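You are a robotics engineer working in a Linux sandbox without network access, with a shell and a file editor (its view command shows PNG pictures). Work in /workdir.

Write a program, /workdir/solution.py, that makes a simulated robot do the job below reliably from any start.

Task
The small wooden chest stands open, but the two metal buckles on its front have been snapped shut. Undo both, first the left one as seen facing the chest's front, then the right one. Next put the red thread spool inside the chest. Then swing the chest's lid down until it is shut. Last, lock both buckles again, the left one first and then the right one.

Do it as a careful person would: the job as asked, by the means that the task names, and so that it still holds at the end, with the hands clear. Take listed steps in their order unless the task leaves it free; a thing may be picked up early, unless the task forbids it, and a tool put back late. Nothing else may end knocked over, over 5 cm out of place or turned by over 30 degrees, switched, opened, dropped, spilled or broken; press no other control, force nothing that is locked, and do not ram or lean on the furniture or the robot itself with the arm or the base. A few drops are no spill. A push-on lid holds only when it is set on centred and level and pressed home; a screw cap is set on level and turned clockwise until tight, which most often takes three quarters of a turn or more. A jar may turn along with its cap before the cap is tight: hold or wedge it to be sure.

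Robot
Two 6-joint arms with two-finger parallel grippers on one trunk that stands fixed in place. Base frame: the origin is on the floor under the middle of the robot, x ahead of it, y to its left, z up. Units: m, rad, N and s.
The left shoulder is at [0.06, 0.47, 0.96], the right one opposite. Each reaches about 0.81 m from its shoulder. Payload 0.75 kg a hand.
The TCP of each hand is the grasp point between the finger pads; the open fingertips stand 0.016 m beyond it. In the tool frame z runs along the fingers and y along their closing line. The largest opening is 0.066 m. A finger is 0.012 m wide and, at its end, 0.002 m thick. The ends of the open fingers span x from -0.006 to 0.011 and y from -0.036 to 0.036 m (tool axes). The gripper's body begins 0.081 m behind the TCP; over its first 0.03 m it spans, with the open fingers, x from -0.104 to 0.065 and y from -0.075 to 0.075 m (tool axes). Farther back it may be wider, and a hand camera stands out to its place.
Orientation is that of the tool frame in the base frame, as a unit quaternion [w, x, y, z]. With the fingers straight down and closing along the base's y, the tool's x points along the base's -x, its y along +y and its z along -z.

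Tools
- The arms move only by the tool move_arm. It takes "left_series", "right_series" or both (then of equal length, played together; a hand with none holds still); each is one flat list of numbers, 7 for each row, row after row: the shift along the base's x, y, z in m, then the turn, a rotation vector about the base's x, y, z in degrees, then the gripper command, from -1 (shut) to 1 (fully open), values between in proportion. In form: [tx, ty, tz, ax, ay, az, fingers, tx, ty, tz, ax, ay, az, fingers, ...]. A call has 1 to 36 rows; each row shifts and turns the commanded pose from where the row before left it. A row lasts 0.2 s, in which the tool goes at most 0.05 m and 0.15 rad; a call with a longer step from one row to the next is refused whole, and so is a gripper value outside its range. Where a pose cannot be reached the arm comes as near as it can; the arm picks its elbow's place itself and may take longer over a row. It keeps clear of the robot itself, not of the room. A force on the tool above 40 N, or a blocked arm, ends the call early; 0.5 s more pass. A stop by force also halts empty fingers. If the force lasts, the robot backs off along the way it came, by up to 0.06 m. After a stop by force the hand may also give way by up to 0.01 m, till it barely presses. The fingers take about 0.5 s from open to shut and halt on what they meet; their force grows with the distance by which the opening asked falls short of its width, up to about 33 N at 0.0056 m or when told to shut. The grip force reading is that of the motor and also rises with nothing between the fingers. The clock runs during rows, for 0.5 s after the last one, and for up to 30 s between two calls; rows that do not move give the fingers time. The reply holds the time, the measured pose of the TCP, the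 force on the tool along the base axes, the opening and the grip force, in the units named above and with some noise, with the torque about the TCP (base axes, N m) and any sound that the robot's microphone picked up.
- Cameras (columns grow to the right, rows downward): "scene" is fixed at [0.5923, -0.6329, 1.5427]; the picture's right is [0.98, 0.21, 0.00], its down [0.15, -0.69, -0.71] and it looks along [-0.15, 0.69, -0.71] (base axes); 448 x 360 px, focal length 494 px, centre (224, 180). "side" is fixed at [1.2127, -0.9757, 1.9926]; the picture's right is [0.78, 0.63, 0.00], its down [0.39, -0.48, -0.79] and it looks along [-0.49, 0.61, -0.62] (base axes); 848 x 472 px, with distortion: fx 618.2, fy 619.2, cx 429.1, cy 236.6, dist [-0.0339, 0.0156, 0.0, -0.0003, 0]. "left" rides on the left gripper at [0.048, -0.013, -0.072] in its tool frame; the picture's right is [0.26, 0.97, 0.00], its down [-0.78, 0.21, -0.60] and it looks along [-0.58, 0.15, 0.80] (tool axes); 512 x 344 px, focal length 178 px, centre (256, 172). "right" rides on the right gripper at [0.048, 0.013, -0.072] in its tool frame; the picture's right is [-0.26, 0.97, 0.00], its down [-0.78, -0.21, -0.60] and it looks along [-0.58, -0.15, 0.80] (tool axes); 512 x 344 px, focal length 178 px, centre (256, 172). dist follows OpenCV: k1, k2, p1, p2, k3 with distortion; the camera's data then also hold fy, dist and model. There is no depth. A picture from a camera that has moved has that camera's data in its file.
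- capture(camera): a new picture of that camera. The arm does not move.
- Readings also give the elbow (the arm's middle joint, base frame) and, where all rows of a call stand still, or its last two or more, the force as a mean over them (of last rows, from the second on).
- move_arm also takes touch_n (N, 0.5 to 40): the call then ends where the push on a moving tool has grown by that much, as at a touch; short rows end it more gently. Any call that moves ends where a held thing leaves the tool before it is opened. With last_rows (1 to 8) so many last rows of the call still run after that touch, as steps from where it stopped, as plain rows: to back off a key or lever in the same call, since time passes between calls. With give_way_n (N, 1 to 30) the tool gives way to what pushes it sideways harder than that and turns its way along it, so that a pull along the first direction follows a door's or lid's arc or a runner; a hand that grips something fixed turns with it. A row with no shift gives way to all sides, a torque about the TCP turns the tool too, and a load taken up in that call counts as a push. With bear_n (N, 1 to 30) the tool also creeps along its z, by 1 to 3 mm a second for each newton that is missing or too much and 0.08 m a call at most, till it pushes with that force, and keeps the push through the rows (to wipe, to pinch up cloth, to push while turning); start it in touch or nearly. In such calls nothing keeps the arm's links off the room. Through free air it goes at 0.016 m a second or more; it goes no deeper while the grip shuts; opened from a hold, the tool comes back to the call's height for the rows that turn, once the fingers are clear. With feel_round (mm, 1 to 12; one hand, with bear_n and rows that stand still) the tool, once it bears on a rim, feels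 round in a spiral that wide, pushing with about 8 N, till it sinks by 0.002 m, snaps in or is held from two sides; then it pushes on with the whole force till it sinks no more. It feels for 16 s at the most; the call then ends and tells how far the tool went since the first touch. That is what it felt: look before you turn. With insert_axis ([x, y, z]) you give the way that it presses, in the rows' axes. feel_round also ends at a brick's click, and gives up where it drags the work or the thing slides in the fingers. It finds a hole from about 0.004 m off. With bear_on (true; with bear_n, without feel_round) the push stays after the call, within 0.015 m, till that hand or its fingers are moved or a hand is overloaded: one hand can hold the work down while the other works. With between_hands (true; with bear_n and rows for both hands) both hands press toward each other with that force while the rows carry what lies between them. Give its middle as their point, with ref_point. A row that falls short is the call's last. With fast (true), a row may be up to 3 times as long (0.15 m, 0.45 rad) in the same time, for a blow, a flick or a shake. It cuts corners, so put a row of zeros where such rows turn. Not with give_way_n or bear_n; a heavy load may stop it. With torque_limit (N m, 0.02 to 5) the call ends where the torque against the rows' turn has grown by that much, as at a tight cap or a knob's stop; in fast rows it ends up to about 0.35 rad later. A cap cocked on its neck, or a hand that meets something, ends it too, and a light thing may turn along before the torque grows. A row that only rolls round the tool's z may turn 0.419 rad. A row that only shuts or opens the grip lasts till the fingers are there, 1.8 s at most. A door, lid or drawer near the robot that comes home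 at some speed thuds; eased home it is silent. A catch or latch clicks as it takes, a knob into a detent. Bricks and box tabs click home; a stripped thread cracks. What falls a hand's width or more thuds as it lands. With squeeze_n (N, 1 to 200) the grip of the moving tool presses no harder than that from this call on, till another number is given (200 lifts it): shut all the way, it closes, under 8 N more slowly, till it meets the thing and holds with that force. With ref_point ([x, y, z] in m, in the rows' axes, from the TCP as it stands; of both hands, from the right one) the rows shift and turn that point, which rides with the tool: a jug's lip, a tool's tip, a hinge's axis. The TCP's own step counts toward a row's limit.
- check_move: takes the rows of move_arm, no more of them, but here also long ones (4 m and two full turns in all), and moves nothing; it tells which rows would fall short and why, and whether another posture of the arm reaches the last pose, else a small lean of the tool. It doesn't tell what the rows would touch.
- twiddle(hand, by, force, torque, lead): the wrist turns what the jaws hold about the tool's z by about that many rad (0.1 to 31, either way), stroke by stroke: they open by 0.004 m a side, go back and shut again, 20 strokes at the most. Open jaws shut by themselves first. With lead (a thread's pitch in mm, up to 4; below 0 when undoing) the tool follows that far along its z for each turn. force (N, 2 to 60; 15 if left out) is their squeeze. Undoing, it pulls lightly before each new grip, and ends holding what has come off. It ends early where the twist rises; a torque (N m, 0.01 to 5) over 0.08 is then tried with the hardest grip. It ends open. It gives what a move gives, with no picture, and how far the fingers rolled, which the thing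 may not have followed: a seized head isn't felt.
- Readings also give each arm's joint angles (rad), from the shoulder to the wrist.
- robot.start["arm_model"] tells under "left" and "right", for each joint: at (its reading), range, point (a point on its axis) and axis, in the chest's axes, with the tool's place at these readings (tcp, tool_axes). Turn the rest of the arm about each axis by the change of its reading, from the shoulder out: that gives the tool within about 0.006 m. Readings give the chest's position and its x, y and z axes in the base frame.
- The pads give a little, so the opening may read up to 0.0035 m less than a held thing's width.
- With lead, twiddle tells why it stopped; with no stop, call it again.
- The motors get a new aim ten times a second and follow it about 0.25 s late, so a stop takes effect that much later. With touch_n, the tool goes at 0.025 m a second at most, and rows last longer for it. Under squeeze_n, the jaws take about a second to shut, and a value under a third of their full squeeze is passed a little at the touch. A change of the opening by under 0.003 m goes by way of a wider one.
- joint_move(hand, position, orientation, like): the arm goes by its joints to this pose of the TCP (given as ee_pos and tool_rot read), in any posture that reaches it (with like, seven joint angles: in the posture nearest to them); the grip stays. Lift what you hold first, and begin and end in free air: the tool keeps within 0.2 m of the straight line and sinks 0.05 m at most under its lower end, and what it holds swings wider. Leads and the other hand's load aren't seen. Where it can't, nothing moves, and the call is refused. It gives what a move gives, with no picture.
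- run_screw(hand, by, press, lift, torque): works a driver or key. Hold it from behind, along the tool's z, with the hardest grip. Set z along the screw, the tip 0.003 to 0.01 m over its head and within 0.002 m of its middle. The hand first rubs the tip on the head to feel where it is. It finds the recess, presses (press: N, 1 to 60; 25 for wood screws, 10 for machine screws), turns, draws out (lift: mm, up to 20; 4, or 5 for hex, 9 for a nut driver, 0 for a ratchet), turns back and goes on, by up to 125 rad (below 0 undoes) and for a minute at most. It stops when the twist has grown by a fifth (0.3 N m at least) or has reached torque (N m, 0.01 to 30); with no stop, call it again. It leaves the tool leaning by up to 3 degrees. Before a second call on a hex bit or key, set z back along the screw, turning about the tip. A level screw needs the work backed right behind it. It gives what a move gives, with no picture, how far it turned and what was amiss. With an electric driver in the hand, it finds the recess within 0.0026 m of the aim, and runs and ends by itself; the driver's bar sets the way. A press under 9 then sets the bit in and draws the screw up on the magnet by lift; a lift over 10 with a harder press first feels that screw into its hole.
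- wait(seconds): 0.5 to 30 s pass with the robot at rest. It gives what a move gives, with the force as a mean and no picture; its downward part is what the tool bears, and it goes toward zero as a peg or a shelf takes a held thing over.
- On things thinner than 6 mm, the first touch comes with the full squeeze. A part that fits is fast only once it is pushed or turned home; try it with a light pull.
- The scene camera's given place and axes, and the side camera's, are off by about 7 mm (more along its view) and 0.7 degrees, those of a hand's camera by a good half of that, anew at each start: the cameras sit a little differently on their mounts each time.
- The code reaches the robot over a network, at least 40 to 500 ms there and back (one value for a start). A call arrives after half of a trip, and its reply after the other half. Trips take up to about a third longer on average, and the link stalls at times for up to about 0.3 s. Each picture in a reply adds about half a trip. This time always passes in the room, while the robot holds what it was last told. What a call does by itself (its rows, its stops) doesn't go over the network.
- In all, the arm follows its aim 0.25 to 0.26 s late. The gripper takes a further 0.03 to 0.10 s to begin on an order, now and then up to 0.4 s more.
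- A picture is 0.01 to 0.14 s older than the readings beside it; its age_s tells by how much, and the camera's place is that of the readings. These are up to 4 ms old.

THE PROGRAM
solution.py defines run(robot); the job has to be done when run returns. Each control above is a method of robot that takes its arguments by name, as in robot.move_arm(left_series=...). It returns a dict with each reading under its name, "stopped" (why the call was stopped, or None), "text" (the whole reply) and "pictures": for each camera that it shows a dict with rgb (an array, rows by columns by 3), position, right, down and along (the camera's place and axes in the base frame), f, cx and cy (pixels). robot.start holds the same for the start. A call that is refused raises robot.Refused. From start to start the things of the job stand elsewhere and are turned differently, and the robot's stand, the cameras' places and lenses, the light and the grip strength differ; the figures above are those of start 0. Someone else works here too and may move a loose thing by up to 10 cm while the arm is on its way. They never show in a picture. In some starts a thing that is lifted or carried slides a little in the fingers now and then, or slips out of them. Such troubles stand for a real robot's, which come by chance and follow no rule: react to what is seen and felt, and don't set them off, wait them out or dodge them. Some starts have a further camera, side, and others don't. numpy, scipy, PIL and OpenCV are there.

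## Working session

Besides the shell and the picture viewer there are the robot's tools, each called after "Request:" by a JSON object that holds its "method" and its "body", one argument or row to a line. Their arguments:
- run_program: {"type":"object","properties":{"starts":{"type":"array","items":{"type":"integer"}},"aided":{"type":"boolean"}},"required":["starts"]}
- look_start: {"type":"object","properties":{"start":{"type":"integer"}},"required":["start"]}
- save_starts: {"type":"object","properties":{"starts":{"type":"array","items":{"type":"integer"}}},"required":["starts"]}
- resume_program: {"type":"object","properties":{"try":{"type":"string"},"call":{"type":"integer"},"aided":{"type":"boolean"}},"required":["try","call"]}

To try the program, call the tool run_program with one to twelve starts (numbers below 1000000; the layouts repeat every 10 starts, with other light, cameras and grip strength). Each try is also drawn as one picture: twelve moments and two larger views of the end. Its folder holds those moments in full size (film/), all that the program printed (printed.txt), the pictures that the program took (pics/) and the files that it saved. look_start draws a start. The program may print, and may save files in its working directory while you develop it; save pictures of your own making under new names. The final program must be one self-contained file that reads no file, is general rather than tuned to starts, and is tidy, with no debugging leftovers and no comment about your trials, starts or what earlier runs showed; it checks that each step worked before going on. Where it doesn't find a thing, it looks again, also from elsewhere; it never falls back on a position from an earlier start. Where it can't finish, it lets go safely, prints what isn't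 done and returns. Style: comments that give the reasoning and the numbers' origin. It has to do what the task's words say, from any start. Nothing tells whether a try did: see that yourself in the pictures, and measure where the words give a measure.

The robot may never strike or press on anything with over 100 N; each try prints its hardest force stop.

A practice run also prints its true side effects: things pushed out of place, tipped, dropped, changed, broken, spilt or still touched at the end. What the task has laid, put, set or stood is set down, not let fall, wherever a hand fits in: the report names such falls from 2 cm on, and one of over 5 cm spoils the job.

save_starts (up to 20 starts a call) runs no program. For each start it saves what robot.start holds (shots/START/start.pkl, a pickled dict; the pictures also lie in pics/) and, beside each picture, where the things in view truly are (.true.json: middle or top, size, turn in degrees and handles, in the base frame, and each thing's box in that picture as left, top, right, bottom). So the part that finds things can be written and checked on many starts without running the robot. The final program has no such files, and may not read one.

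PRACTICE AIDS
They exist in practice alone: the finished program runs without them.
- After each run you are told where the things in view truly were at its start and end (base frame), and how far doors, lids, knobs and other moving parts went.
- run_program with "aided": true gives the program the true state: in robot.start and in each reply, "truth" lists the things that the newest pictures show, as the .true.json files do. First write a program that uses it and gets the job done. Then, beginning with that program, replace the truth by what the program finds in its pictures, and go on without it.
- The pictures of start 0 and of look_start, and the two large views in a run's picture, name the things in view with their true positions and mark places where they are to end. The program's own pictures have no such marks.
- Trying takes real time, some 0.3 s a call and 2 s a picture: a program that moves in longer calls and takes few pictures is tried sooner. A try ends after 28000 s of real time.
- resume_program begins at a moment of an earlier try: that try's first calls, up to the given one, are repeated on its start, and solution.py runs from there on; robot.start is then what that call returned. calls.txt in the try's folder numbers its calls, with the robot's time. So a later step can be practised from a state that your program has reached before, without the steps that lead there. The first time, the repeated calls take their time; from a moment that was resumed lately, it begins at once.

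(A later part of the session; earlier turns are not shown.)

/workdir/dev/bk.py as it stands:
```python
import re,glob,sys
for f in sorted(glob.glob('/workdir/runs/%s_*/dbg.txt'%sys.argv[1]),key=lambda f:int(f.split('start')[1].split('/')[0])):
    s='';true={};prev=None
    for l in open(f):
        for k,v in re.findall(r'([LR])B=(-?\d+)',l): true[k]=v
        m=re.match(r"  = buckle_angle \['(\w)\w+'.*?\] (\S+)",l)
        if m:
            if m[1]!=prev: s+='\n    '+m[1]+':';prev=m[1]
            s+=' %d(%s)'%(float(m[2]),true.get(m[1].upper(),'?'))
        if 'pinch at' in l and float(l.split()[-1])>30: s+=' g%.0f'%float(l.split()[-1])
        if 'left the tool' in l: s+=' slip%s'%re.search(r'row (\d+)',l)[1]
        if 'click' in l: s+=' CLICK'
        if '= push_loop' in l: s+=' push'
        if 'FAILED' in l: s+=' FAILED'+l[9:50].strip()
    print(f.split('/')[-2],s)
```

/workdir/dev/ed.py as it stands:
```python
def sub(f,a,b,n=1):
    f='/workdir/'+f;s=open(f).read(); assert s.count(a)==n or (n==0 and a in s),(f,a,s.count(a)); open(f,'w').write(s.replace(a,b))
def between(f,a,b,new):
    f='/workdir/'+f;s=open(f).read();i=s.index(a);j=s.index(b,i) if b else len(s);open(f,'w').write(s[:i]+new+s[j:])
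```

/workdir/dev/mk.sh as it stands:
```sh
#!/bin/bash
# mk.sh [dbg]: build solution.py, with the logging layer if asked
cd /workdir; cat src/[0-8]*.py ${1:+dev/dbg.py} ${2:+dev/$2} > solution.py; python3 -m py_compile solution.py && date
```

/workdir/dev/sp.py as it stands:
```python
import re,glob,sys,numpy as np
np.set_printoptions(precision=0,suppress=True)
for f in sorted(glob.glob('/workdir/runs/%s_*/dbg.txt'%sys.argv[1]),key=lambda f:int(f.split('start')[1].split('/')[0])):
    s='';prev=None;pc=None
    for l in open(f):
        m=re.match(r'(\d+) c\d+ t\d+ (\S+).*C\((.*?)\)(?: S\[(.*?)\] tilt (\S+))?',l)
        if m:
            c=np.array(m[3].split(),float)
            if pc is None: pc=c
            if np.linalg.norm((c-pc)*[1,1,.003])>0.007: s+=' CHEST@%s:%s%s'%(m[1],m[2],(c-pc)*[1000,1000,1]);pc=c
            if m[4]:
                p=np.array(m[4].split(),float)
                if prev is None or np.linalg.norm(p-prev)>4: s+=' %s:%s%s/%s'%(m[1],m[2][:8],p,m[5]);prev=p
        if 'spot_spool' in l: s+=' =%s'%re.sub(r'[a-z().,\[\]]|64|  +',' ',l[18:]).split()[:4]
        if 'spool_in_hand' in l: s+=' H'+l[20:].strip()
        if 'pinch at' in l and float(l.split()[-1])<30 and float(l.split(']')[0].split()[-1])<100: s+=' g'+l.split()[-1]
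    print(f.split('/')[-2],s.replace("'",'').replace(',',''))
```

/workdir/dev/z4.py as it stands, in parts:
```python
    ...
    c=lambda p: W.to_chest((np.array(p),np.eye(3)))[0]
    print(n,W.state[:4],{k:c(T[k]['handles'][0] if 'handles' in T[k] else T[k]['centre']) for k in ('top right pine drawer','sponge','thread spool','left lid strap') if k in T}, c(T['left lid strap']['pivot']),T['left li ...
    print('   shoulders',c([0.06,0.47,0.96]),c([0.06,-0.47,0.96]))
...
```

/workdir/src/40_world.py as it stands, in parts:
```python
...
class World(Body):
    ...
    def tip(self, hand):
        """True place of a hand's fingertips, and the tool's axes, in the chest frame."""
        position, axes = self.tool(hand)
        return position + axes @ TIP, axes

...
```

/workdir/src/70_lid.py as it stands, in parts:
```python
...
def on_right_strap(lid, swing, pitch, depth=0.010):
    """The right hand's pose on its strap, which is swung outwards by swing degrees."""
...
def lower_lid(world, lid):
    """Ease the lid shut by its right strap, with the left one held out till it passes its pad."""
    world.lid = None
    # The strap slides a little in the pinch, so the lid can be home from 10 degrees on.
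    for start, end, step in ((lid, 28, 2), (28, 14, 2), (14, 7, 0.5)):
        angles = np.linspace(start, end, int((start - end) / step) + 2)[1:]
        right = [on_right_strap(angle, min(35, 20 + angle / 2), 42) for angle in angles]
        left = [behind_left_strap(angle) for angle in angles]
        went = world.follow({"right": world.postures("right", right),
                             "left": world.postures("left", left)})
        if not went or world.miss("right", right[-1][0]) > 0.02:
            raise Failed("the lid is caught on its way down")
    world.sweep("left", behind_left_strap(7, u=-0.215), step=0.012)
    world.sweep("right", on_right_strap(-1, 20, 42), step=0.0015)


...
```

```bash
cd /workdir; for s in 2 9; do echo $s; grep -E 'thud|TRUE|> c.* (lower_lid|sweep) [rl]' runs/017_start$s/dbg.txt | head -34 | sed 's/| dq.*err/err/; s/chest //; s/lid strap//g'| cut -c1-150; done
```

```text
2
   > c111 lower_lid r to [165.3 -96.5 173.6] miss [-2.4 -0.1 -7.4] err [ 2 10  2  4  2 16] lag [ 2 48 -3 -4  6  4] F [28 12 -4] gap 24.4
   > c111 lower_lid l to [-166.   -98.3  185.1] miss [-1.1  1.6 -2.6] err [-2  2  4  1 -1 -2] lag [-2  1 -4 -4  6  4] F [ 2 -1  6] gap 0.0
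   > c112 lower_lid r to [ 163.9 -105.5  129.1] miss [-2.4 -0.8 -4.6] err [ 2  4  4  3  2 14] lag [ 2  3 -3 -4  6  4] F [4 4 5] gap 25.5
   > c112 lower_lid l to [-166.  -106.   144.3] miss [-1.3  0.7 -4.1] err [-1  6  4 -2 -2 -3] lag [-2  1 -4  4  6 -4] F [ 1 -1  6] gap 0.0
   > c113 lower_lid r to [ 163.3 -106.1  106.1] miss [-1.7 -1.5 -5.6] err [ 2  5  5 -7 -2 35] lag [ 2  3 -3 -4  6  4] F [0 1 4] gap 25.6
   > c113 lower_lid l to [-166. -106.  125.] miss [-2.2 -1.1 -3.9] err [ 4  5  6  2 -4  0] lag [-2  1 -4  4  6 -4] F [1 1 6] gap 0.0
   TRUE {'lid': 1.3, 'right ': -40.1, 'left ': -32.0}
   > c115 lower_lid l to [-215. -106.  125.] miss [-1.2  0.1 -0.1] err [ 0 -3  4  0  2  5] lag [-2 38 -4 -4  6 -4] F [ 6 -9 -9] gap 0.0
   TRUE {'lid': 1.0, 'right ': -40.6, 'left ': -2.4}
   ! 117 move_arm lower_lid t 200.7 ['heard: thud']
   > c117 lower_lid r to [ 161.6 -107.2   97.2] miss [-0.1  0.7 -1.5] err [ 0  5 -4  3  1 21] lag [ 2  3 -3 -4  6  4] F [5 3 5] gap 25.5
   TRUE {'lid': -0.0, 'right ': -40.4, 'left ': -2.4}
   > c119 lower_lid r to [ 161.7 -106.7   94.7] miss [-0.2  0.3  0.8] err [ 0  0 -1  2  1 23] lag [ 2  3 -3 -4  6  4] F [2 1 7] gap 25.5
   TRUE {'lid': -0.0, 'right ': -40.2, 'left ': -2.4}
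   > c121 lower_lid r to [ 161.8 -106.3   92.2] miss [-0.2 -0.1  3.1] err [ 0 -6  1 -5  2 34] lag [ 2  3 -3 -4  6  4] F [-7 -1  8] gap 25.4
   TRUE {'lid': -0.0, 'right ': -39.9, 'left ': -2.4}
   > c123 lower_lid r to [ 161.9 -105.8   89.8] miss [0.4 3.  3.6] err [ 1  1 -9  5 -2 19] lag [ 2  3 19 -4  6  4] F [-16  -4   6] gap 25.4
   TRUE {'lid': -0.0, 'right ': -35.8, 'left ': -2.3}
   > c125 lower_lid r to [ 162.1 -105.3   87.3] miss [0.2 2.4 4.5] err [ 2 -3 -6 -2 -3 19] lag [ 2  3 -3 -4  6  4] F [2 2 6] gap 25.7
   TRUE {'lid': -0.0, 'right ': -35.1, 'left ': -2.3}
   > c127 lower_lid r to [ 162.2 -104.8   84.8] miss [0.2 2.2 6.6] err [ 2 -9  0  7 -8 17] lag [ 2  3 -3 -4  6  4] F [4 2 8] gap 25.8
   TRUE {'lid': -0.0, 'right ': -34.6, 'left ': -2.3}
   > c129 lower_lid r to [ 162.3 -104.3   82.3] miss [0.  2.7 7.7] err [ 1 -8 -4 12  0 10] lag [ 2  3 19 -4 -3  4] F [-16  -4   7] gap 25.8
   TRUE {'lid': -0.0, 'right ': -33.1, 'left ': -2.3}
   > c131 lower_lid r to [ 162.4 -103.8   79.8] miss [0.2 2.7 8.3] err [  4 -12   2   9 -13   6] lag [ 2  3 -3  4  6  4] F [2 2 8] gap 25.5
   TRUE {'lid': -0.0, 'right ': -31.9, 'left ': -2.3}
9
   > c98 lower_lid r to [165.3 -96.5 173.6] miss [-2.2 -0.1 -3.4] err [ 3  5 -1 -7  6 27] lag [ 3 48 -3 -4  6  4] F [23  8 -4] gap 24.7
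   > c98 lower_lid l to [-166.   -98.3  185.1] miss [-0.   0.7 -1.5] err [-1  3  2 -5 -4  5] lag [-3  2 -4  4  6 -4] F [ 3 -2  6] gap 0.0
   > c99 lower_lid r to [ 163.9 -105.5  129.1] miss [-2.4 -0.4 -3.1] err [ 4  3  3 -7  0 25] lag [ 3  3 -3 -4  6  4] F [2 2 5] gap 25.3
   > c99 lower_lid l to [-166.  -106.   144.3] miss [-1.1 -1.7 -1.1] err [ 6  1  1 12 -1 -9] lag [-3  2 -4  4  6 -4] F [ 2 -4  6] gap 0.0
   > c100 lower_lid r to [ 163.3 -106.1  106.1] miss [-2.8 -0.7 -2.5] err [ 1  2  5 14  4  5] lag [ 3  3 -3 -4  6  4] F [4 3 5] gap 25.6
   > c100 lower_lid l to [-166. -106.  125.] miss [-1.1  0.7 -1.1] err [-1 -1  4 -2  0 -2] lag [ 2  2 -4  4  6 -4] F [ 2 -4  6] gap 0.0
   TRUE {'lid': 3.6, 'right ': -31.7, 'left ': -35.1}
   > c102 lower_lid l to [-215. -106.  125.] miss [ 0.4  0.1 -1.4] err [ 0  4 -2  1  0 -5] lag [-3 38 -4 -4  6 -4] F [  7 -12 -12] gap 0.0
   TRUE {'lid': 3.3, 'right ': -32.4, 'left ': 1.4}
   > c104 lower_lid r to [ 160.7 -106.8   99.9] miss [-0.7 -0.7 -3.3] err [-1  6 -1  1  5 23] lag [-3  3 -3 -4  6  4] F [4 2 3] gap 25.6
   TRUE {'lid': 1.2, 'right ': -34.6, 'left ': 1.4}
   ! 106 move_arm lower_lid t 171.5 ['heard: thud']
   > c106 lower_lid r to [ 161.  -106.3   97. ] miss [-1.  -1.  -4.6] err [-1  7  1  0  4 25] lag [-3  3 -3 -4  6  4] F [ 1 -2  5] gap 25.6
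   TRUE {'lid': -0.0, 'right ': -35.9, 'left ': 0.6}
   > c108 lower_lid r to [ 161.2 -105.9   94.2] miss [-0.8  0.  -2.6] err [ 0  5 -1  6  2 12] lag [-3  3 18 -4  6  4] F [-18  -6   4] gap 26.0
   TRUE {'lid': -0.0, 'right ': -33.9, 'left ': 0.6}
   > c110 lower_lid r to [ 161.4 -105.5   91.3] miss [-1.1  1.3 -0.6] err [ 2  4 -4  4  3  9] lag [-3  3 18 -4  6  4] F [-16  -6   6] gap 26.0
   TRUE {'lid': -0.0, 'right ': -32.2, 'left ': 0.5}
   > c112 lower_lid r to [ 161.7 -105.1   88.4] miss [-0.8  2.3  1.6] err [  3   1   0  32  -5 -11] lag [ 3  3 -3 -4  6  4] F [13  7  5] gap 25.5
   TRUE {'lid': -0.0, 'right ': -30.6, 'left ': 0.5}
   > c114 lower_lid r to [ 161.9 -104.7   85.5] miss [-1.2  0.8  3.5] err [ 1 -6  1  9  4 10] lag [ 3  3 -3  4 -3  4] F [-7  0  7] gap 25.1
   TRUE {'lid': -0.0, 'right ': -31.3, 'left ': 0.6}
   > c116 lower_lid r to [ 162.2 -104.3   82.7] miss [-0.9  3.3  4.5] err [ 3 -2 -9 -1  2 26] lag [ 3  3 18 -4  6  4] F [-16  -1   7] gap 25.2
   TRUE {'lid': -0.0, 'right ': -27.8, 'left ': 0.6}
   > c118 lower_lid r to [ 162.4 -103.8   79.8] miss [-1.2  4.5  6.6] err [  4  -4 -10   8   1  16] lag [ 3  3 -3 -4  6  4] F [6 4 8] gap 25.1
   TRUE {'lid': -0.0, 'right ': -26.4, 'left ': 0.5}
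```

```bash
cd /workdir/dev; python3 - <<'E'
from ed import *
f='src/70_lid.py'
sub(f,'on_right_strap(-1, 20, 42), step=0.0015','on_right_strap(0, 20, 42), step=0.0006')
E
cat > sm.sh <<'E'
#!/bin/bash
cd /workdir; python3 dev/bk.py $1; python3 dev/sp.py $1 | sed 's/H_*hand right tip[^H]*Hide/slide/g'; grep -H -E 'FAILED|thud|!!|force|blocked' runs/$1_*/dbg.txt | sed 's/runs.//; s/.dbg.txt//' | cut -c1-170
grep -H -E '^ +fit .*\] [0-9.]+ [0-9.]+$' runs/$1_*/dbg.txt | awk '{a=$(NF-1);b=$NF; if (b>a+0.1 || (a<0.6&&b<0.6)) print}' | sed 's/runs.//; s/.dbg.txt//' | head -20
E
chmod +x sm.sh; cd ..; dev/mk.sh dbg
```

```text
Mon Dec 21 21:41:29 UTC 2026
```

Request:
{"method": "run_program", "body": {
  "starts": [20,21,22,23,24,25,26,27,28,29],
  "aided": true
}}

```text
start 20: the program ran to its end; ended at 235 s after 170 calls; force stops 0; side effects: none; picture: runs/018_start20/film.png
truly, at the start (base frame, m): left chest buckle middle [0.382, 0.023, 0.842], turned to 170.0 degrees (shut 170.0, open 0.0); right chest buckle middle [0.617, -0.212, 0.842], turned to 170.0 degrees (shut 170.0, open 0.0); thread spool middle [0.439, -0.073, 0.781], turned -19.0 degrees; wooden chest middle [0.565, -0.029, 0.833], turned -45.0 degrees; chest lid middle [0.65, 0.056, 0.992], turned to 95.0 degrees (shut 0.0, open 95.0); sponge middle [0.46, 0.544, 1.029]; water jug middle [0.346, 0.714, 1.085], turned 155.0 degrees; top right pine drawer middle [0.525, 0.592, 0.872], slid to 0.0 (shut 0.0, open 0.3); left lid strap middle [0.52, 0.154, 1.039], turned to 88.0 degrees (shut 0.0, open -100.0); left chest handle middle [0.391, 0.109, 0.845], turned to -0.2 degrees (shut -50.0, open 78.0); kettle switch middle [0.227, 0.881, 1.051], turned to 0.0 degrees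 (shut 0.0, open 14.0); spray bottle trigger middle [0.582, 0.8, 1.238], turned to -0.0 degrees (shut 0.0, open 20.0)
truly, at the end (base frame, m): left chest buckle middle [0.382, 0.024, 0.842], turned to 170.0 degrees (shut 170.0, open 0.0); right chest buckle middle [0.617, -0.212, 0.842], turned to 169.9 degrees (shut 170.0, open 0.0); thread spool middle [0.602, -0.113, 0.893], turned -9.0 degrees; wooden chest middle [0.565, -0.028, 0.833], turned -45.0 degrees; chest lid middle [0.566, -0.027, 0.932], turned to -0.0 degrees (shut 0.0, open 95.0); right lid strap middle [0.619, -0.21, 0.861], turned to 0.3 degrees (shut 0.0, open -100.0); sponge middle [0.46, 0.544, 1.029]; water jug middle [0.346, 0.714, 1.085], turned 155.0 degrees; notions box lid middle [0.641, -0.103, 0.863], turned -45.0 degrees; right chest handle middle [0.692, -0.191, 0.829], turned to -50.0 degrees (shut -50.0, open 78.0); notions box middle [0.548, -0.009, 0.793], turned -45.0 degrees; left lid strap middle [0.383, 0.026, 0.861], turned to -0.3 degrees (shut 0.0, open -100.0); top right pine drawer middle [0.525, 0.592, 0.872], slid to 0.0 (shut 0.0, open 0.3)
truly, parts that move: left chest buckle turns from 170 (shut) to 0 (open) degrees: 170 at the start, 2.9 to 170 on the way, 170 at the end; right chest buckle turns from 170 (shut) to 0 (open) degrees: 170 at the start, -0 to 170 on the way, 169.9 at the end; chest lid turns from 0 (shut) to 95 (open) degrees: 95 at the start, -0 to 95 on the way, -0 at the end; top right pine drawer slides from 0 (shut) to 300 (open) mm: 0 at the start, 0 to 0 on the way, 0 at the end; left lid strap turns from 0 (shut) to -100 (open) degrees: 88 at the start, -51.7 to 88.4 on the way, -0.3 at the end; left chest handle turns from -50 (shut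) to 78 (open) degrees: -0.2 at the start, -1.8 to -0.2 on the way, -1.8 at the end; kettle switch turns from 0 (shut) to 14 (open) degrees: 0 at the start, 0 to 0 on the way, 0 at the end; spray bottle trigger turns from 0 (shut) to 20 (open) degrees: -0 at the start, -0 to -0 on the way, -0 at the end
The job is done.

start 21: the program ran to its end; ended at 260 s after 183 calls; force stops 0; side effects: none; picture: runs/018_start21/film.png
truly, at the start (base frame, m): left chest buckle middle [0.417, 0.059, 0.842], turned to 170.0 degrees (shut 170.0, open 0.0); right chest buckle middle [0.652, -0.177, 0.842], turned to 170.0 degrees (shut 170.0, open 0.0); thread spool middle [0.537, -0.122, 0.781], turned -174.0 degrees; wooden chest middle [0.601, 0.007, 0.833], turned -45.0 degrees; chest lid middle [0.685, 0.091, 0.992], turned to 95.0 degrees (shut 0.0, open 95.0); sponge middle [0.495, 0.58, 1.029]; water jug middle [0.382, 0.75, 1.085], turned 155.0 degrees; left lid strap middle [0.555, 0.19, 1.039], turned to 88.0 degrees (shut 0.0, open -100.0); top right pine drawer middle [0.56, 0.628, 0.872], slid to 0.0 (shut 0.0, open 0.3)
truly, at the end (base frame, m): left chest buckle middle [0.419, 0.061, 0.842], turned to 170.0 degrees (shut 170.0, open 0.0); right chest buckle middle [0.652, -0.176, 0.842], turned to 170.0 degrees (shut 170.0, open 0.0); thread spool middle [0.64, -0.076, 0.893], turned 176.0 degrees; wooden chest middle [0.602, 0.008, 0.833], turned -45.0 degrees; chest lid middle [0.602, 0.008, 0.932], turned to -0.0 degrees (shut 0.0, open 95.0); right lid strap middle [0.654, -0.175, 0.861], turned to 0.3 degrees (shut 0.0, open -100.0); notions box lid middle [0.678, -0.068, 0.863], turned -45.0 degrees; sponge middle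 [0.495, 0.58, 1.029]; right chest handle middle [0.728, -0.157, 0.829], turned to -50.0 degrees (shut -50.0, open 78.0); notions box middle [0.678, -0.068, 0.845], turned -45.0 degrees; notions box lid middle [0.677, -0.068, 0.811], turned -45.0 degrees; notions box middle [0.584, 0.026, 0.793], turned -45.0 degrees; left lid strap middle [0.421, 0.063, 0.861], turned to 0.5 degrees (shut 0.0, open -100.0); top right pine drawer middle [0.56, 0.628, 0.872], slid to 0.0 (shut 0.0, open 0.3)
truly, parts that move: left chest buckle turns from 170 (shut) to 0 (open) degrees: 170 at the start, -0 to 170 on the way, 170 at the end; right chest buckle turns from 170 (shut) to 0 (open) degrees: 170 at the start, -0 to 170 on the way, 170 at the end; chest lid turns from 0 (shut) to 95 (open) degrees: 95 at the start, -0 to 95 on the way, -0 at the end; left lid strap turns from 0 (shut) to -100 (open) degrees: 88 at the start, -46.9 to 88.4 on the way, 0.5 at the end; top right pine drawer slides from 0 (shut) to 300 (open) mm: 0 at the start, 0 to 0 on the way, 0 at the end; left chest handle turns from -50 (shut) to 78 (open) degrees: -0.2 at the start, -1.9 to -0.2 on the way, -1.9 at the end; right chest handle turns from -50 (shut) to 78 (open) degrees: -50 at the start, -50 to -50 on the way, -50 at the end; right lid strap turns from 0 (shut) to -100 (open) degrees: 88 at the start, -36.8 to 88.4 on the way, 0.3 at the end
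The job is done.

start 22: the program ran to its end; ended at 229 s after 170 calls; force stops 0; side effects: none; picture: runs/018_start22/film.png
truly, at the start (base frame, m): left chest buckle middle [0.415, 0.063, 0.842], turned to 170.0 degrees (shut 170.0, open 0.0); right chest buckle middle [0.651, -0.172, 0.842], turned to 170.0 degrees (shut 170.0, open 0.0); thread spool middle [0.519, -0.078, 0.781], turned -67.0 degrees; wooden chest middle [0.598, 0.012, 0.833], turned -45.0 degrees; chest lid middle [0.683, 0.097, 0.992], turned to 95.0 degrees (shut 0.0, open 95.0); sponge middle [0.459, 0.545, 1.029]; water jug middle [0.346, 0.714, 1.085], turned 155.0 degrees; top right pine drawer middle [0.525, 0.592, 0.872], slid to 0.0 (shut 0.0, open 0.3); left lid strap middle [0.552, 0.195, 1.039], turned to 88.0 degrees (shut 0.0, open -100.0); kettle switch middle [0.227, 0.881, 1.051], turned to 0.0 degrees (shut 0.0, open 14.0); spray bottle trigger middle [0.582, 0.801, 1.238], turned to -0.0 degrees (shut 0.0, open 20.0); spray bottle middle [0.615, 0.785, 1.148], turned -25.0 degrees
truly, at the end (base frame, m): left chest buckle middle [0.416, 0.064, 0.842], turned to 170.0 degrees (shut 170.0, open 0.0); right chest buckle middle [0.651, -0.172, 0.842], turned to 169.9 degrees (shut 170.0, open 0.0); thread spool middle [0.637, -0.072, 0.893], turned -77.0 degrees; wooden chest middle [0.599, 0.012, 0.833], turned -45.0 degrees; chest lid middle [0.6, 0.012, 0.932], turned to -0.0 degrees (shut 0.0, open 95.0); right lid strap middle [0.652, -0.171, 0.861], turned to -0.3 degrees (shut 0.0, open -100.0); sponge middle [0.459, 0.545, 1.029]; notions box lid middle [0.675, -0.064, 0.863], turned -45.0 degrees; right chest handle middle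 [0.726, -0.152, 0.829], turned to -50.0 degrees (shut -50.0, open 78.0); water jug middle [0.346, 0.714, 1.085], turned 155.0 degrees; notions box middle [0.582, 0.03, 0.793], turned -45.0 degrees; left lid strap middle [0.417, 0.066, 0.861], turned to -0.1 degrees (shut 0.0, open -100.0); top right pine drawer middle [0.525, 0.592, 0.872], slid to 0.0 (shut 0.0, open 0.3); kettle switch middle [0.227, 0.881, 1.051], turned to 0.0 degrees (shut 0.0, open 14.0)
truly, parts that move: left chest buckle turns from 170 (shut) to 0 (open) degrees: 170 at the start, 0.2 to 170 on the way, 170 at the end; right chest buckle turns from 170 (shut) to 0 (open) degrees: 170 at the start, 2.5 to 170 on the way, 169.9 at the end; chest lid turns from 0 (shut) to 95 (open) degrees: 95 at the start, -0 to 95 on the way, -0 at the end; top right pine drawer slides from 0 (shut) to 300 (open) mm: 0 at the start, 0 to 0 on the way, 0 at the end; left lid strap turns from 0 (shut) to -100 (open) degrees: 88 at the start, -24.4 to 88.8 on the way, -0.1 at the end; kettle switch turns from 0 (shut) to 14 (open) degrees: 0 at the start, 0 to 0 on the way, 0 at the end; spray bottle trigger turns from 0 (shut) to 20 (open) degrees: -0 at the start, -0 to -0 on the way, -0 at the end; left chest handle turns from -50 (shut) to 78 (open) degrees: -0.2 at the start, -1.6 to -0.2 on the way, -1.6 at the end
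The job is done.

start 23: the program ran to its end; ended at 256 s after 172 calls; force stops 0; side effects: none; picture: runs/018_start23/film.png
truly, at the start (base frame, m): left chest buckle middle [0.347, 0.129, 0.842], turned to 170.0 degrees (shut 170.0, open 0.0); right chest buckle middle [0.588, -0.101, 0.842], turned to 170.0 degrees (shut 170.0, open 0.0); thread spool middle [0.373, -0.012, 0.781], turned -82.0 degrees; wooden chest middle [0.532, 0.081, 0.833], turned -44.0 degrees; chest lid middle [0.615, 0.167, 0.992], turned to 95.0 degrees (shut 0.0, open 95.0); left lid strap middle [0.482, 0.263, 1.039], turned to 88.0 degrees (shut 0.0, open -100.0); left chest handle middle [0.355, 0.215, 0.845], turned to -0.2 degrees (shut -50.0, open 78.0)
truly, at the end (base frame, m): left chest buckle middle [0.349, 0.127, 0.842], turned to 170.0 degrees (shut 170.0, open 0.0); right chest buckle middle [0.591, -0.102, 0.842], turned to 170.0 degrees (shut 170.0, open 0.0); thread spool middle [0.576, -0.004, 0.893], turned -73.0 degrees; wooden chest middle [0.534, 0.08, 0.833], turned -43.0 degrees; chest lid middle [0.534, 0.081, 0.932], turned to -0.0 degrees (shut 0.0, open 95.0); right lid strap middle [0.593, -0.1, 0.861], turned to 0.4 degrees (shut 0.0, open -100.0); sponge middle [0.389, 0.615, 1.029]; notions box lid middle [0.612, 0.008, 0.863], turned -43.0 degrees; right chest handle middle [0.666, -0.079, 0.829], turned to -50.0 degrees (shut -50.0, open 78.0); water jug middle [0.276, 0.785, 1.085], turned 155.0 degrees; notions box middle [0.516, 0.098, 0.793], turned -43.0 degrees; left lid strap middle [0.351, 0.129, 0.861], turned to 0.4 degrees (shut 0.0, open -100.0); top right pine drawer middle [0.454, 0.663, 0.872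], slid to 0.0 (shut 0.0, open 0.3); left chest handle middle [0.356, 0.213, 0.844], turned to -1.9 degrees (shut -50.0, open 78.0)
truly, parts that move: left chest buckle turns from 170 (shut) to 0 (open) degrees: 170 at the start, -0 to 170 on the way, 170 at the end; right chest buckle turns from 170 (shut) to 0 (open) degrees: 170 at the start, -0 to 170 on the way, 170 at the end; chest lid turns from 0 (shut) to 95 (open) degrees: 95 at the start, -0 to 95 on the way, -0 at the end; left lid strap turns from 0 (shut) to -100 (open) degrees: 88 at the start, -44.5 to 88.8 on the way, 0.4 at the end; left chest handle turns from -50 (shut) to 78 (open) degrees: -0.2 at the start, -1.9 to -0.2 on the way, -1.9 at the end; top right pine drawer slides from 0 (shut) to 300 (open) mm: 0 at the start, 0 to 0 on the way, 0 at the end; right chest handle turns from -50 (shut) to 78 (open) degrees: -50 at the start, -50 to -50 on the way, -50 at the end; right lid strap turns from 0 (shut) to -100 (open) degrees: 88 at the start, -42.8 to 88.8 on the way, 0.4 at the end
The job is done.

start 24: the program ran to its end; ended at 320 s after 169 calls; force stops 0; side effects: none; picture: runs/018_start24/film.png
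truly, at the start (base frame, m): left chest buckle middle [0.417, 0.059, 0.842], turned to 170.0 degrees (shut 170.0, open 0.0); right chest buckle middle [0.652, -0.177, 0.842], turned to 170.0 degrees (shut 170.0, open 0.0); thread spool middle [0.472, -0.042, 0.781], turned 163.0 degrees; wooden chest middle [0.601, 0.007, 0.833], turned -45.0 degrees; chest lid middle [0.685, 0.091, 0.992], turned to 95.0 degrees (shut 0.0, open 95.0); sponge middle [0.495, 0.58, 1.029]; water jug middle [0.382, 0.75, 1.085], turned 155.0 degrees; left lid strap middle [0.555, 0.19, 1.039], turned to 88.0 degrees (shut 0.0, open -100.0); top right pine drawer middle [0.56, 0.628, 0.872], slid to 0.0 (shut 0.0, open 0.3)
truly, at the end (base frame, m): left chest buckle middle [0.418, 0.058, 0.842], turned to 170.0 degrees (shut 170.0, open 0.0); right chest buckle middle [0.653, -0.178, 0.842], turned to 170.0 degrees (shut 170.0, open 0.0); thread spool middle [0.639, -0.081, 0.893], turned -178.0 degrees; wooden chest middle [0.602, 0.006, 0.833], turned -45.0 degrees; chest lid middle [0.602, 0.006, 0.932], turned to -0.0 degrees (shut 0.0, open 95.0); right lid strap middle [0.655, -0.176, 0.861], turned to 0.6 degrees (shut 0.0, open -100.0); notions box lid middle [0.678, -0.069, 0.863], turned -45.0 degrees; sponge middle [0.495, 0.58, 1.029]; right chest handle middle [0.728, -0.158, 0.829], turned to -50.0 degrees (shut -50.0, open 78.0); notions box middle [0.678, -0.069, 0.845], turned -45.0 degrees; water jug middle [0.382, 0.75, 1.085], turned 155.0 degrees; notions box middle [0.584, 0.024, 0.793], turned -45.0 degrees; left lid strap middle [0.42, 0.06, 0.861], turned to 0.4 degrees (shut 0.0, open -100.0); top right pine drawer middle [0.56, 0.628, 0.872], slid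 to 0.0 (shut 0.0, open 0.3)
truly, parts that move: left chest buckle turns from 170 (shut) to 0 (open) degrees: 170 at the start, -0 to 170 on the way, 170 at the end; right chest buckle turns from 170 (shut) to 0 (open) degrees: 170 at the start, 0.1 to 170 on the way, 170 at the end; chest lid turns from 0 (shut) to 95 (open) degrees: 95 at the start, -0 to 95 on the way, -0 at the end; left lid strap turns from 0 (shut) to -100 (open) degrees: 88 at the start, -71.6 to 88.6 on the way, 0.4 at the end; top right pine drawer slides from 0 (shut) to 300 (open) mm: 0 at the start, 0 to 0 on the way, 0 at the end; left chest handle turns from -50 (shut) to 78 (open) degrees: -0.2 at the start, -2.2 to -0.2 on the way, -2.2 at the end; right chest handle turns from -50 (shut) to 78 (open) degrees: -50 at the start, -50 to -50 on the way, -50 at the end; right lid strap turns from 0 (shut) to -100 (open) degrees: 88 at the start, -50.7 to 88.6 on the way, 0.6 at the end
The job is done.

start 25: the program ran to its end; ended at 271 s after 176 calls; force stops 0; side effects: none; picture: runs/018_start25/film.png
truly, at the start (base frame, m): left chest buckle middle [0.382, 0.023, 0.842], turned to 170.0 degrees (shut 170.0, open 0.0); right chest buckle middle [0.617, -0.212, 0.842], turned to 170.0 degrees (shut 170.0, open 0.0); thread spool middle [0.385, -0.032, 0.781], turned -76.0 degrees; wooden chest middle [0.565, -0.029, 0.833], turned -45.0 degrees; chest lid middle [0.65, 0.056, 0.992], turned to 95.0 degrees (shut 0.0, open 95.0); sponge middle [0.46, 0.544, 1.029]; water jug middle [0.346, 0.714, 1.085], turned 155.0 degrees; top right pine drawer middle [0.525, 0.592, 0.872], slid to 0.0 (shut 0.0, open 0.3); left lid strap middle [0.52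, 0.154, 1.039], turned to 88.0 degrees (shut 0.0, open -100.0); left chest handle middle [0.391, 0.109, 0.845], turned to -0.2 degrees (shut -50.0, open 78.0); kettle switch middle [0.227, 0.881, 1.051], turned to 0.0 degrees (shut 0.0, open 14.0)
truly, at the end (base frame, m): left chest buckle middle [0.383, 0.024, 0.842], turned to 170.0 degrees (shut 170.0, open 0.0); right chest buckle middle [0.618, -0.212, 0.842], turned to 169.9 degrees (shut 170.0, open 0.0); thread spool middle [0.603, -0.114, 0.893], turned -54.0 degrees; wooden chest middle [0.567, -0.028, 0.833], turned -45.0 degrees; chest lid middle [0.567, -0.028, 0.932], turned to -0.0 degrees (shut 0.0, open 95.0); right lid strap middle [0.62, -0.21, 0.861], turned to -0.0 degrees (shut 0.0, open -100.0); sponge middle [0.46, 0.544, 1.029]; notions box lid middle [0.643, -0.104, 0.863], turned -45.0 degrees; right chest handle middle [0.693, -0.192, 0.829], turned to -50.0 degrees (shut -50.0, open 78.0); water jug middle [0.346, 0.714, 1.085], turned 155.0 degrees; notions box middle [0.549, -0.01, 0.793], turned -45.0 degrees; left lid strap middle [0.385, 0.026, 0.861], turned to 0.4 degrees (shut 0.0, open -100.0); top right pine drawer middle [0.525, 0.592, 0.872], slid to 0.0 (shut 0.0, open 0.3)
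truly, parts that move: left chest buckle turns from 170 (shut) to 0 (open) degrees: 170 at the start, -0 to 170 on the way, 170 at the end; right chest buckle turns from 170 (shut) to 0 (open) degrees: 170 at the start, -0 to 170 on the way, 169.9 at the end; chest lid turns from 0 (shut) to 95 (open) degrees: 95 at the start, -0 to 95 on the way, -0 at the end; top right pine drawer slides from 0 (shut) to 300 (open) mm: 0 at the start, 0 to 0 on the way, 0 at the end; left lid strap turns from 0 (shut) to -100 (open) degrees: 88 at the start, -38.5 to 88.5 on the way, 0.4 at the end; left chest handle turns from -50 (shut) to 78 (open) degrees: -0.2 at the start, -1.9 to -0.2 on the way, -1.9 at the end; kettle switch turns from 0 (shut) to 14 (open) degrees: 0 at the start, 0 to 0 on the way, 0 at the end; right chest handle turns from -50 (shut) to 78 (open) degrees: -50 at the start, -50 to -50 on the way, -50 at the end
The job is done.

start 26: the program ran to its end; ended at 260 s after 170 calls; force stops 0; side effects: none; picture: runs/018_start26/film.png
truly, at the start (base frame, m): left chest buckle middle [0.382, 0.023, 0.842], turned to 170.0 degrees (shut 170.0, open 0.0); right chest buckle middle [0.617, -0.212, 0.842], turned to 170.0 degrees (shut 170.0, open 0.0); thread spool middle [0.518, -0.155, 0.781], turned 87.0 degrees; wooden chest middle [0.565, -0.029, 0.833], turned -45.0 degrees; chest lid middle [0.65, 0.056, 0.992], turned to 95.0 degrees (shut 0.0, open 95.0); sponge middle [0.46, 0.544, 1.029]; water jug middle [0.346, 0.714, 1.085], turned 155.0 degrees; top right pine drawer middle [0.525, 0.592, 0.872], slid to 0.0 (shut 0.0, open 0.3); left lid strap middle [0.52, 0.154, 1.039], turned to 88.0 degrees (shut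 0.0, open -100.0); spray bottle trigger middle [0.582, 0.8, 1.238], turned to -0.0 degrees (shut 0.0, open 20.0); left chest handle middle [0.391, 0.109, 0.845], turned to -0.2 degrees (shut -50.0, open 78.0); spray bottle middle [0.615, 0.785, 1.148], turned -25.0 degrees
truly, at the end (base frame, m): left chest buckle middle [0.382, 0.021, 0.842], turned to 170.0 degrees (shut 170.0, open 0.0); right chest buckle middle [0.618, -0.214, 0.842], turned to 169.9 degrees (shut 170.0, open 0.0); thread spool middle [0.604, -0.112, 0.893], turned 78.0 degrees; wooden chest middle [0.566, -0.03, 0.833], turned -45.0 degrees; chest lid middle [0.567, -0.03, 0.932], turned to -0.0 degrees (shut 0.0, open 95.0); right lid strap middle [0.62, -0.212, 0.861], turned to -0.1 degrees (shut 0.0, open -100.0); sponge middle [0.46, 0.544, 1.029]; water jug middle [0.346, 0.714, 1.085], turned 155.0 degrees; notions box lid middle [0.643, -0.105, 0.863], turned -45.0 degrees; right chest handle middle [0.694, -0.193, 0.829], turned to -50.0 degrees (shut -50.0, open 78.0); notions box middle [0.549, -0.012, 0.793], turned -45.0 degrees; left lid strap middle [0.384, 0.023, 0.861], turned to -0.2 degrees (shut 0.0, open -100.0); top right pine drawer middle [0.525, 0.592, 0.872], slid to 0.0 (shut 0.0, open 0.3)
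truly, parts that move: left chest buckle turns from 170 (shut) to 0 (open) degrees: 170 at the start, 2.2 to 170 on the way, 170 at the end; right chest buckle turns from 170 (shut) to 0 (open) degrees: 170 at the start, 6.4 to 170 on the way, 169.9 at the end; chest lid turns from 0 (shut) to 95 (open) degrees: 95 at the start, -0 to 95 on the way, -0 at the end; top right pine drawer slides from 0 (shut) to 300 (open) mm: 0 at the start, 0 to 0 on the way, 0 at the end; left lid strap turns from 0 (shut) to -100 (open) degrees: 88 at the start, -31.3 to 88.4 on the way, -0.2 at the end; spray bottle trigger turns from 0 (shut) to 20 (open) degrees: -0 at the start, -0 to -0 on the way, -0 at the end; left chest handle turns from -50 (shut) to 78 (open) degrees: -0.2 at the start, -1.9 to -0.2 on the way, -1.9 at the end; right chest handle turns from -50 (shut) to 78 (open) degrees: -50 at the start, -50 to -50 on the way, -50 at the end
The job is done.

start 27: the program ran to its end; ended at 230 s after 171 calls; force stops 0; side effects: none; picture: runs/018_start27/film.png
truly, at the start (base frame, m): left chest buckle middle [0.382, 0.023, 0.842], turned to 170.0 degrees (shut 170.0, open 0.0); right chest buckle middle [0.617, -0.212, 0.842], turned to 170.0 degrees (shut 170.0, open 0.0); thread spool middle [0.552, -0.205, 0.781], turned 58.0 degrees; wooden chest middle [0.565, -0.029, 0.833], turned -45.0 degrees; chest lid middle [0.65, 0.056, 0.992], turned to 95.0 degrees (shut 0.0, open 95.0); sponge middle [0.46, 0.544, 1.029]; water jug middle [0.346, 0.714, 1.085], turned 155.0 degrees; top right pine drawer middle [0.525, 0.592, 0.872], slid to 0.0 (shut 0.0, open 0.3); left lid strap middle [0.52, 0.154, 1.039], turned to 88.0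 degrees (shut 0.0, open -100.0)
truly, at the end (base frame, m): left chest buckle middle [0.382, 0.02, 0.842], turned to 170.0 degrees (shut 170.0, open 0.0); right chest buckle middle [0.62, -0.213, 0.842], turned to 169.9 degrees (shut 170.0, open 0.0); thread spool middle [0.607, -0.112, 0.893], turned 59.0 degrees; wooden chest middle [0.566, -0.03, 0.833], turned -44.0 degrees; chest lid middle [0.567, -0.03, 0.932], turned to -0.0 degrees (shut 0.0, open 95.0); right lid strap middle [0.622, -0.212, 0.861], turned to -0.1 degrees (shut 0.0, open -100.0); sponge middle [0.46, 0.544, 1.029]; water jug middle [0.346, 0.714, 1.085], turned 155.0 degrees; notions box lid middle [0.643, -0.105, 0.863], turned -45.0 degrees; right chest handle middle [0.695, -0.192, 0.829], turned to -50.0 degrees (shut -50.0, open 78.0); notions box middle [0.549, -0.012, 0.793], turned -44.0 degrees; left lid strap middle [0.384, 0.022, 0.861], turned to 0.4 degrees (shut 0.0, open -100.0); top right pine drawer middle [0.525, 0.592, 0.872], slid to 0.0 (shut 0.0, open 0.3)
truly, parts that move: left chest buckle turns from 170 (shut) to 0 (open) degrees: 170 at the start, 2.9 to 170 on the way, 170 at the end; right chest buckle turns from 170 (shut) to 0 (open) degrees: 170 at the start, 1.1 to 170 on the way, 169.9 at the end; chest lid turns from 0 (shut) to 95 (open) degrees: 95 at the start, -0 to 95 on the way, -0 at the end; top right pine drawer slides from 0 (shut) to 300 (open) mm: 0 at the start, 0 to 0 on the way, 0 at the end; left lid strap turns from 0 (shut) to -100 (open) degrees: 88 at the start, -37.6 to 88.5 on the way, 0.4 at the end; left chest handle turns from -50 (shut) to 78 (open) degrees: -0.2 at the start, -1.8 to -0.2 on the way, -1.8 at the end; right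 chest handle turns from -50 (shut) to 78 (open) degrees: -50 at the start, -50 to -50 on the way, -50 at the end; right lid strap turns from 0 (shut) to -100 (open) degrees: 88 at the start, -43.3 to 88.5 on the way, -0.1 at the end
The job is done.

start 28: the program ran to its end; ended at 250 s after 180 calls; force stops 0; side effects: none; picture: runs/018_start28/film.png
truly, at the start (base frame, m): left chest buckle middle [0.311, 0.094, 0.842], turned to 170.0 degrees (shut 170.0, open 0.0); right chest buckle middle [0.546, -0.141, 0.842], turned to 170.0 degrees (shut 170.0, open 0.0); thread spool middle [0.38, -0.025, 0.781], turned -173.0 degrees; wooden chest middle [0.495, 0.042, 0.833], turned -45.0 degrees; chest lid middle [0.579, 0.127, 0.992], turned to 95.0 degrees (shut 0.0, open 95.0); sponge middle [0.389, 0.615, 1.029]; left lid strap middle [0.449, 0.225, 1.039], turned to 88.0 degrees (shut 0.0, open -100.0); water jug middle [0.275, 0.785, 1.085], turned 155.0 degrees; top right pine drawer middle [0.454, 0.663, 0.872], slid to 0.0 (shut 0.0, open 0.3); left chest handle middle [0.32, 0.18, 0.845], turned to -0.2 degrees (shut -50.0, open 78.0)
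truly, at the end (base frame, m): left chest buckle middle [0.312, 0.094, 0.842], turned to 170.0 degrees (shut 170.0, open 0.0); right chest buckle middle [0.548, -0.141, 0.842], turned to 170.0 degrees (shut 170.0, open 0.0); thread spool middle [0.535, -0.042, 0.893], turned -163.0 degrees; wooden chest middle [0.496, 0.042, 0.833], turned -45.0 degrees; chest lid middle [0.496, 0.043, 0.932], turned to -0.0 degrees (shut 0.0, open 95.0); right lid strap middle [0.55, -0.139, 0.861], turned to 0.2 degrees (shut 0.0, open -100.0); sponge middle [0.389, 0.615, 1.029]; notions box lid middle [0.572, -0.033, 0.863], turned -45.0 degrees; right chest handle middle [0.623, -0.121, 0.829], turned to -50.0 degrees (shut -50.0, open 78.0); water jug middle [0.275, 0.785, 1.085], turned 155.0 degrees; notions box middle [0.478, 0.061, 0.793], turned -45.0 degrees; top right pine drawer middle [0.454, 0.663, 0.872], slid to 0.0 (shut 0.0, open 0.3); left lid strap middle [0.314, 0.096, 0.861], turned to 0.5 degrees (shut 0.0, open -100.0); left chest handle middle [0.321, 0.18, 0.844], turned to -1.9 degrees (shut -50.0, open 78.0)
truly, parts that move: left chest buckle turns from 170 (shut) to 0 (open) degrees: 170 at the start, -0 to 170 on the way, 170 at the end; right chest buckle turns from 170 (shut) to 0 (open) degrees: 170 at the start, 0.2 to 170 on the way, 170 at the end; chest lid turns from 0 (shut) to 95 (open) degrees: 95 at the start, -0 to 95 on the way, -0 at the end; left lid strap turns from 0 (shut) to -100 (open) degrees: 88 at the start, -19.3 to 88.4 on the way, 0.5 at the end; top right pine drawer slides from 0 (shut) to 300 (open) mm: 0 at the start, 0 to 0 on the way, 0 at the end; left chest handle turns from -50 (shut) to 78 (open) degrees: -0.2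 at the start, -1.9 to -0.2 on the way, -1.9 at the end; right chest handle turns from -50 (shut) to 78 (open) degrees: -50 at the start, -50 to -50 on the way, -50 at the end; right lid strap turns from 0 (shut) to -100 (open) degrees: 88 at the start, -42.9 to 88.4 on the way, 0.2 at the end
The job is done.

start 29: the program ran to its end; ended at 288 s after 178 calls; force stops 0; side effects: none; picture: runs/018_start29/film.png
truly, at the start (base frame, m): left chest buckle middle [0.382, 0.023, 0.842], turned to 170.0 degrees (shut 170.0, open 0.0); right chest buckle middle [0.617, -0.212, 0.842], turned to 170.0 degrees (shut 170.0, open 0.0); thread spool middle [0.419, -0.071, 0.781], turned 122.0 degrees; wooden chest middle [0.565, -0.029, 0.833], turned -45.0 degrees; chest lid middle [0.65, 0.056, 0.992], turned to 95.0 degrees (shut 0.0, open 95.0); sponge middle [0.46, 0.544, 1.029]; water jug middle [0.346, 0.714, 1.085], turned 155.0 degrees; top right pine drawer middle [0.525, 0.592, 0.872], slid to 0.0 (shut 0.0, open 0.3); left lid strap middle [0.52, 0.154, 1.039], turned to 88.0 degrees (shut 0.0, open -100.0); kettle switch middle [0.227, 0.881, 1.051], turned to 0.0 degrees (shut 0.0, open 14.0); spray bottle middle [0.615, 0.785, 1.148], turned -25.0 degrees
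truly, at the end (base frame, m): left chest buckle middle [0.383, 0.023, 0.842], turned to 170.0 degrees (shut 170.0, open 0.0); right chest buckle middle [0.618, -0.213, 0.842], turned to 169.9 degrees (shut 170.0, open 0.0); thread spool middle [0.605, -0.115, 0.893], turned 130.0 degrees; wooden chest middle [0.567, -0.029, 0.833], turned -45.0 degrees; chest lid middle [0.567, -0.029, 0.932], turned to -0.0 degrees (shut 0.0, open 95.0); right lid strap middle [0.62, -0.211, 0.861], turned to 0.1 degrees (shut 0.0, open -100.0); sponge middle [0.46, 0.544, 1.029]; notions box lid middle [0.643, -0.105, 0.863], turned -45.0 degrees; water jug middle [0.346, 0.714, 1.085], turned 155.0 degrees; right chest handle middle [0.693, -0.193, 0.829], turned to -50.0 degrees (shut -50.0, open 78.0); notions box middle [0.549, -0.011, 0.793], turned -45.0 degrees; left lid strap middle [0.385, 0.025, 0.861], turned to 0.3 degrees (shut 0.0, open -100.0); top right pine drawer middle [0.525, 0.592, 0.872], slid to 0.0 (shut 0.0, open 0.3); kettle switch middle [0.227, 0.881, 1.051], turned to 0.0 degrees (shut 0.0, open 14.0)
truly, parts that move: left chest buckle turns from 170 (shut) to 0 (open) degrees: 170 at the start, 4.2 to 170 on the way, 170 at the end; right chest buckle turns from 170 (shut) to 0 (open) degrees: 170 at the start, 4.2 to 170 on the way, 169.9 at the end; chest lid turns from 0 (shut) to 95 (open) degrees: 95 at the start, -0 to 95 on the way, -0 at the end; top right pine drawer slides from 0 (shut) to 300 (open) mm: 0 at the start, 0 to 0 on the way, 0 at the end; left lid strap turns from 0 (shut) to -100 (open) degrees: 88 at the start, -43.9 to 88.4 on the way, 0.3 at the end; kettle switch turns from 0 (shut) to 14 (open) degrees: 0 at the start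, 0 to 0 on the way, 0 at the end; left chest handle turns from -50 (shut) to 78 (open) degrees: -0.2 at the start, -2 to -0.2 on the way, -2 at the end; right chest handle turns from -50 (shut) to 78 (open) degrees: -50 at the start, -50 to -50 on the way, -50 at the end
The job is done.
```

```bash
cd /workdir; cp -r src dev/src_018; dev/sm.sh 018 2>&1 | cut -c1-230 | awk '/^018_start[0-9]+ $/{printf "\n%s",$0;next} /^    [lr]:/{printf " |%s",substr($0,4);next} {print}' | sed 's/ g3[78]//g; s/ push//g; s/CLICK/C/g'
```

```text
018_start20  | l: 169(170) 100(101) 4(4) | r: 171(170) 100(100) 2(2) | l: 7(4) 128(130) C 165(170) | r: 4(2) 128(129) C 165(170)
018_start21  | l: 168(170) 102(103) 2(0) | r: 166(170) 103(105) 6(2) | l: 4(0) 117(118) C 165(170) | r: 6(2) slip7 28(24) 104(105) C 164(170)
018_start22  | l: 167(170) 113(114) 3(2) | r: 169(170) 101(102) 5(4) | l: 5(2) 102(105) C 164(170) | r: 7(4) 101(103) C 165(170)
018_start23  | l: 169(170) 103(104) 3(1) | r: 169(170) 104(105) 3(2) | l: 7(1) 113(117) C 163(170) | r: 6(2) 113(116) C 164(170)
018_start24  | l: 167(170) 97(99) 4(2) | r: 168(170) 104(105) 2(0) | l: 6(2) 115(119) C 162(170) | r: 5(0) 115(118) C 163(170)
018_start25  | l: 168(170) 99(101) 2(1) | r: 166(170) 102(104) 4(2) | l: 5(1) 119(122) C 164(170) | r: 7(2) 116(118) C 164(170)
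018_start26  | l: 170(170) 99(99) 3(4) | r: 167(170) 105(104) 6(7) | l: 7(4) 118(120) C 164(170) | r: 10(7) 117(118) C 165(170)
018_start27  | l: 169(170) 98(100) 6(4) | r: 167(170) 108(108) 3(3) | l: 8(4) 117(119) C 165(170) | r: 6(3) 108(110) C 165(170)
018_start28  | l: 169(170) 100(101) 1(1) | r: 171(170) 102(102) 1(1) | l: 5(1) slip10 4(0) 113(117) C 163(170) | r: 3(1) 121(123) C 166(170)
018_start29  | l: 168(170) 96(98) 7(5) | r: 167(170) 104(105) 7(6) FAILEDthe right arm can't reach [ 0.4 -0.1  0. | l: 8(5) 117(121) C 164(170) | r: 10(6) 115(117) C 164(170)018_start20  0:search[ -58. -120.   21.]/0 =[960 0 -58 -121] =[915 0 -55 -118] g23.4 20:spool_in[ 83. -34. 187.]/1 slide 0 21:find_spo[ 86. -34. 133.]/0 =[853 0 92 -24]
018_start21  0:search[  46. -136.   21.]/0 =[957 0 48 -137] =[930 0 45 -134] g23.8 20:spool_in[ 88. -30. 186.]/0 slide 0 21:find_spo[ 87. -32. 133.]/0 =[920 0 92 -21]
018_start22  0:search[   8. -120.   21.]/0 =[894 0 8 -120] =[903 0 7 -117] g24.5 20:spool_in[ 86. -33. 185.]/1 slide 0 21:find_spo[ 86. -32. 133.]/0 =[872 0 92 -23]
018_start23  0:search[ -50. -177.   21.]/0 5:buckle_a[ -54. -176.   21.]/0 =[N] =[818 0 -54 -177] =[967 0 -50 -177] g23.2 21:spool_in[ 84. -30. 186.]/0 slide 0 22:find_spo[ 89. -34. 133.]/0 =[858 0 94 -22]
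018_start24  0:search[ -57. -126.   21.]/0 =[917 0 -56 -126] =[916 0 -52 -123] g23.5 20:spool_in[ 82. -32. 184.]/0 slide 0 21:find_spo[ 87. -35. 133.]/0 =[773 0 93 -23]
018_start25  0:search[-125. -129.   21.]/0 =[884 0 -127 -133] 19:pick_spo[ -60. -120.   21.]/0 =[908 0 -56 -117] 20:pick_spo[ -47. -117.   21.]/0 =[894 0 -43 -115] =[894 0 -43 -115] g23.4 22:spool_in[ 80. -32. 183.]/1 slide 1 23:f
018_start26  0:search[  56. -122.   21.]/0 =[935 0 57 -124] =[922 0 55 -121] g23.7 20:spool_in[ 84. -30. 185.]/0 slide 0 21:find_spo[ 84. -30. 133.]/0 =[909 0 89 -22]
018_start27  0:search[ 115. -134.   21.]/0 =[910 0 118 -136] =[943 0 115 -133] g23.4 20:spool_in[ 87. -30. 185.]/1 slide 0 21:find_spo[ 86. -30. 133.]/0 =[875 0 92 -21]
018_start28  0:search[ -34. -129.   21.]/0 =[912 0 -33 -130] =[901 0 -31 -127] g23.7 20:spool_in[ 86. -33. 185.]/1 slide 0 21:find_spo[ 87. -32. 133.]/0 =[891 0 93 -22]
018_start29  0:search[ -74. -133.   21.]/0 =[630 0 -68 -154] =[936 0 -75 -133] =[875 0 -75 -136] =[924 0 -72 -132] g23.5 23:spool_in[ 83. -31. 186.]/0 slide 0 24:find_spo[ 88. -32. 133.]/0 =[841 0 94 -23]
018_start21:   ! 104 move_arm lower_lid t 157.7 ['heard: thud']
018_start27:   ! 102 move_arm lower_lid t 147.3 ['heard: thud']
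018_start29:   FAILED the right arm can't reach [ 0.4 -0.1  0.9] ['move', 'sweep', 'postures', 'posture', 'inverse']
018_start21:      fit 0.69 [3.8 0.9 0.3] 0.69 0.83
018_start21:      fit 0.55 [0. 0. 0.] 0.55 0.54
018_start21:      fit 0.48 [0. 0. 0.] 0.48 0.50
018_start22:      fit 0.72 [3.9 2.6 0.8] 0.72 0.84
018_start23:      fit 0.57 [0. 0. 0.] 0.57 0.57
018_start23:      fit 0.57 [0. 0. 0.] 0.57 0.55
018_start23:      fit 0.48 [0. 0. 0.] 0.48 0.49
018_start25:      fit 0.56 [0. 0. 0.] 0.56 0.57
018_start27:      fit 0.55 [0. 0. 0.] 0.55 0.59
018_start27:      fit 0.70 [-4.9  3.7 -2.7] 0.70 0.80
018_start27:      fit 0.57 [0. 0. 0.] 0.57 0.56
```

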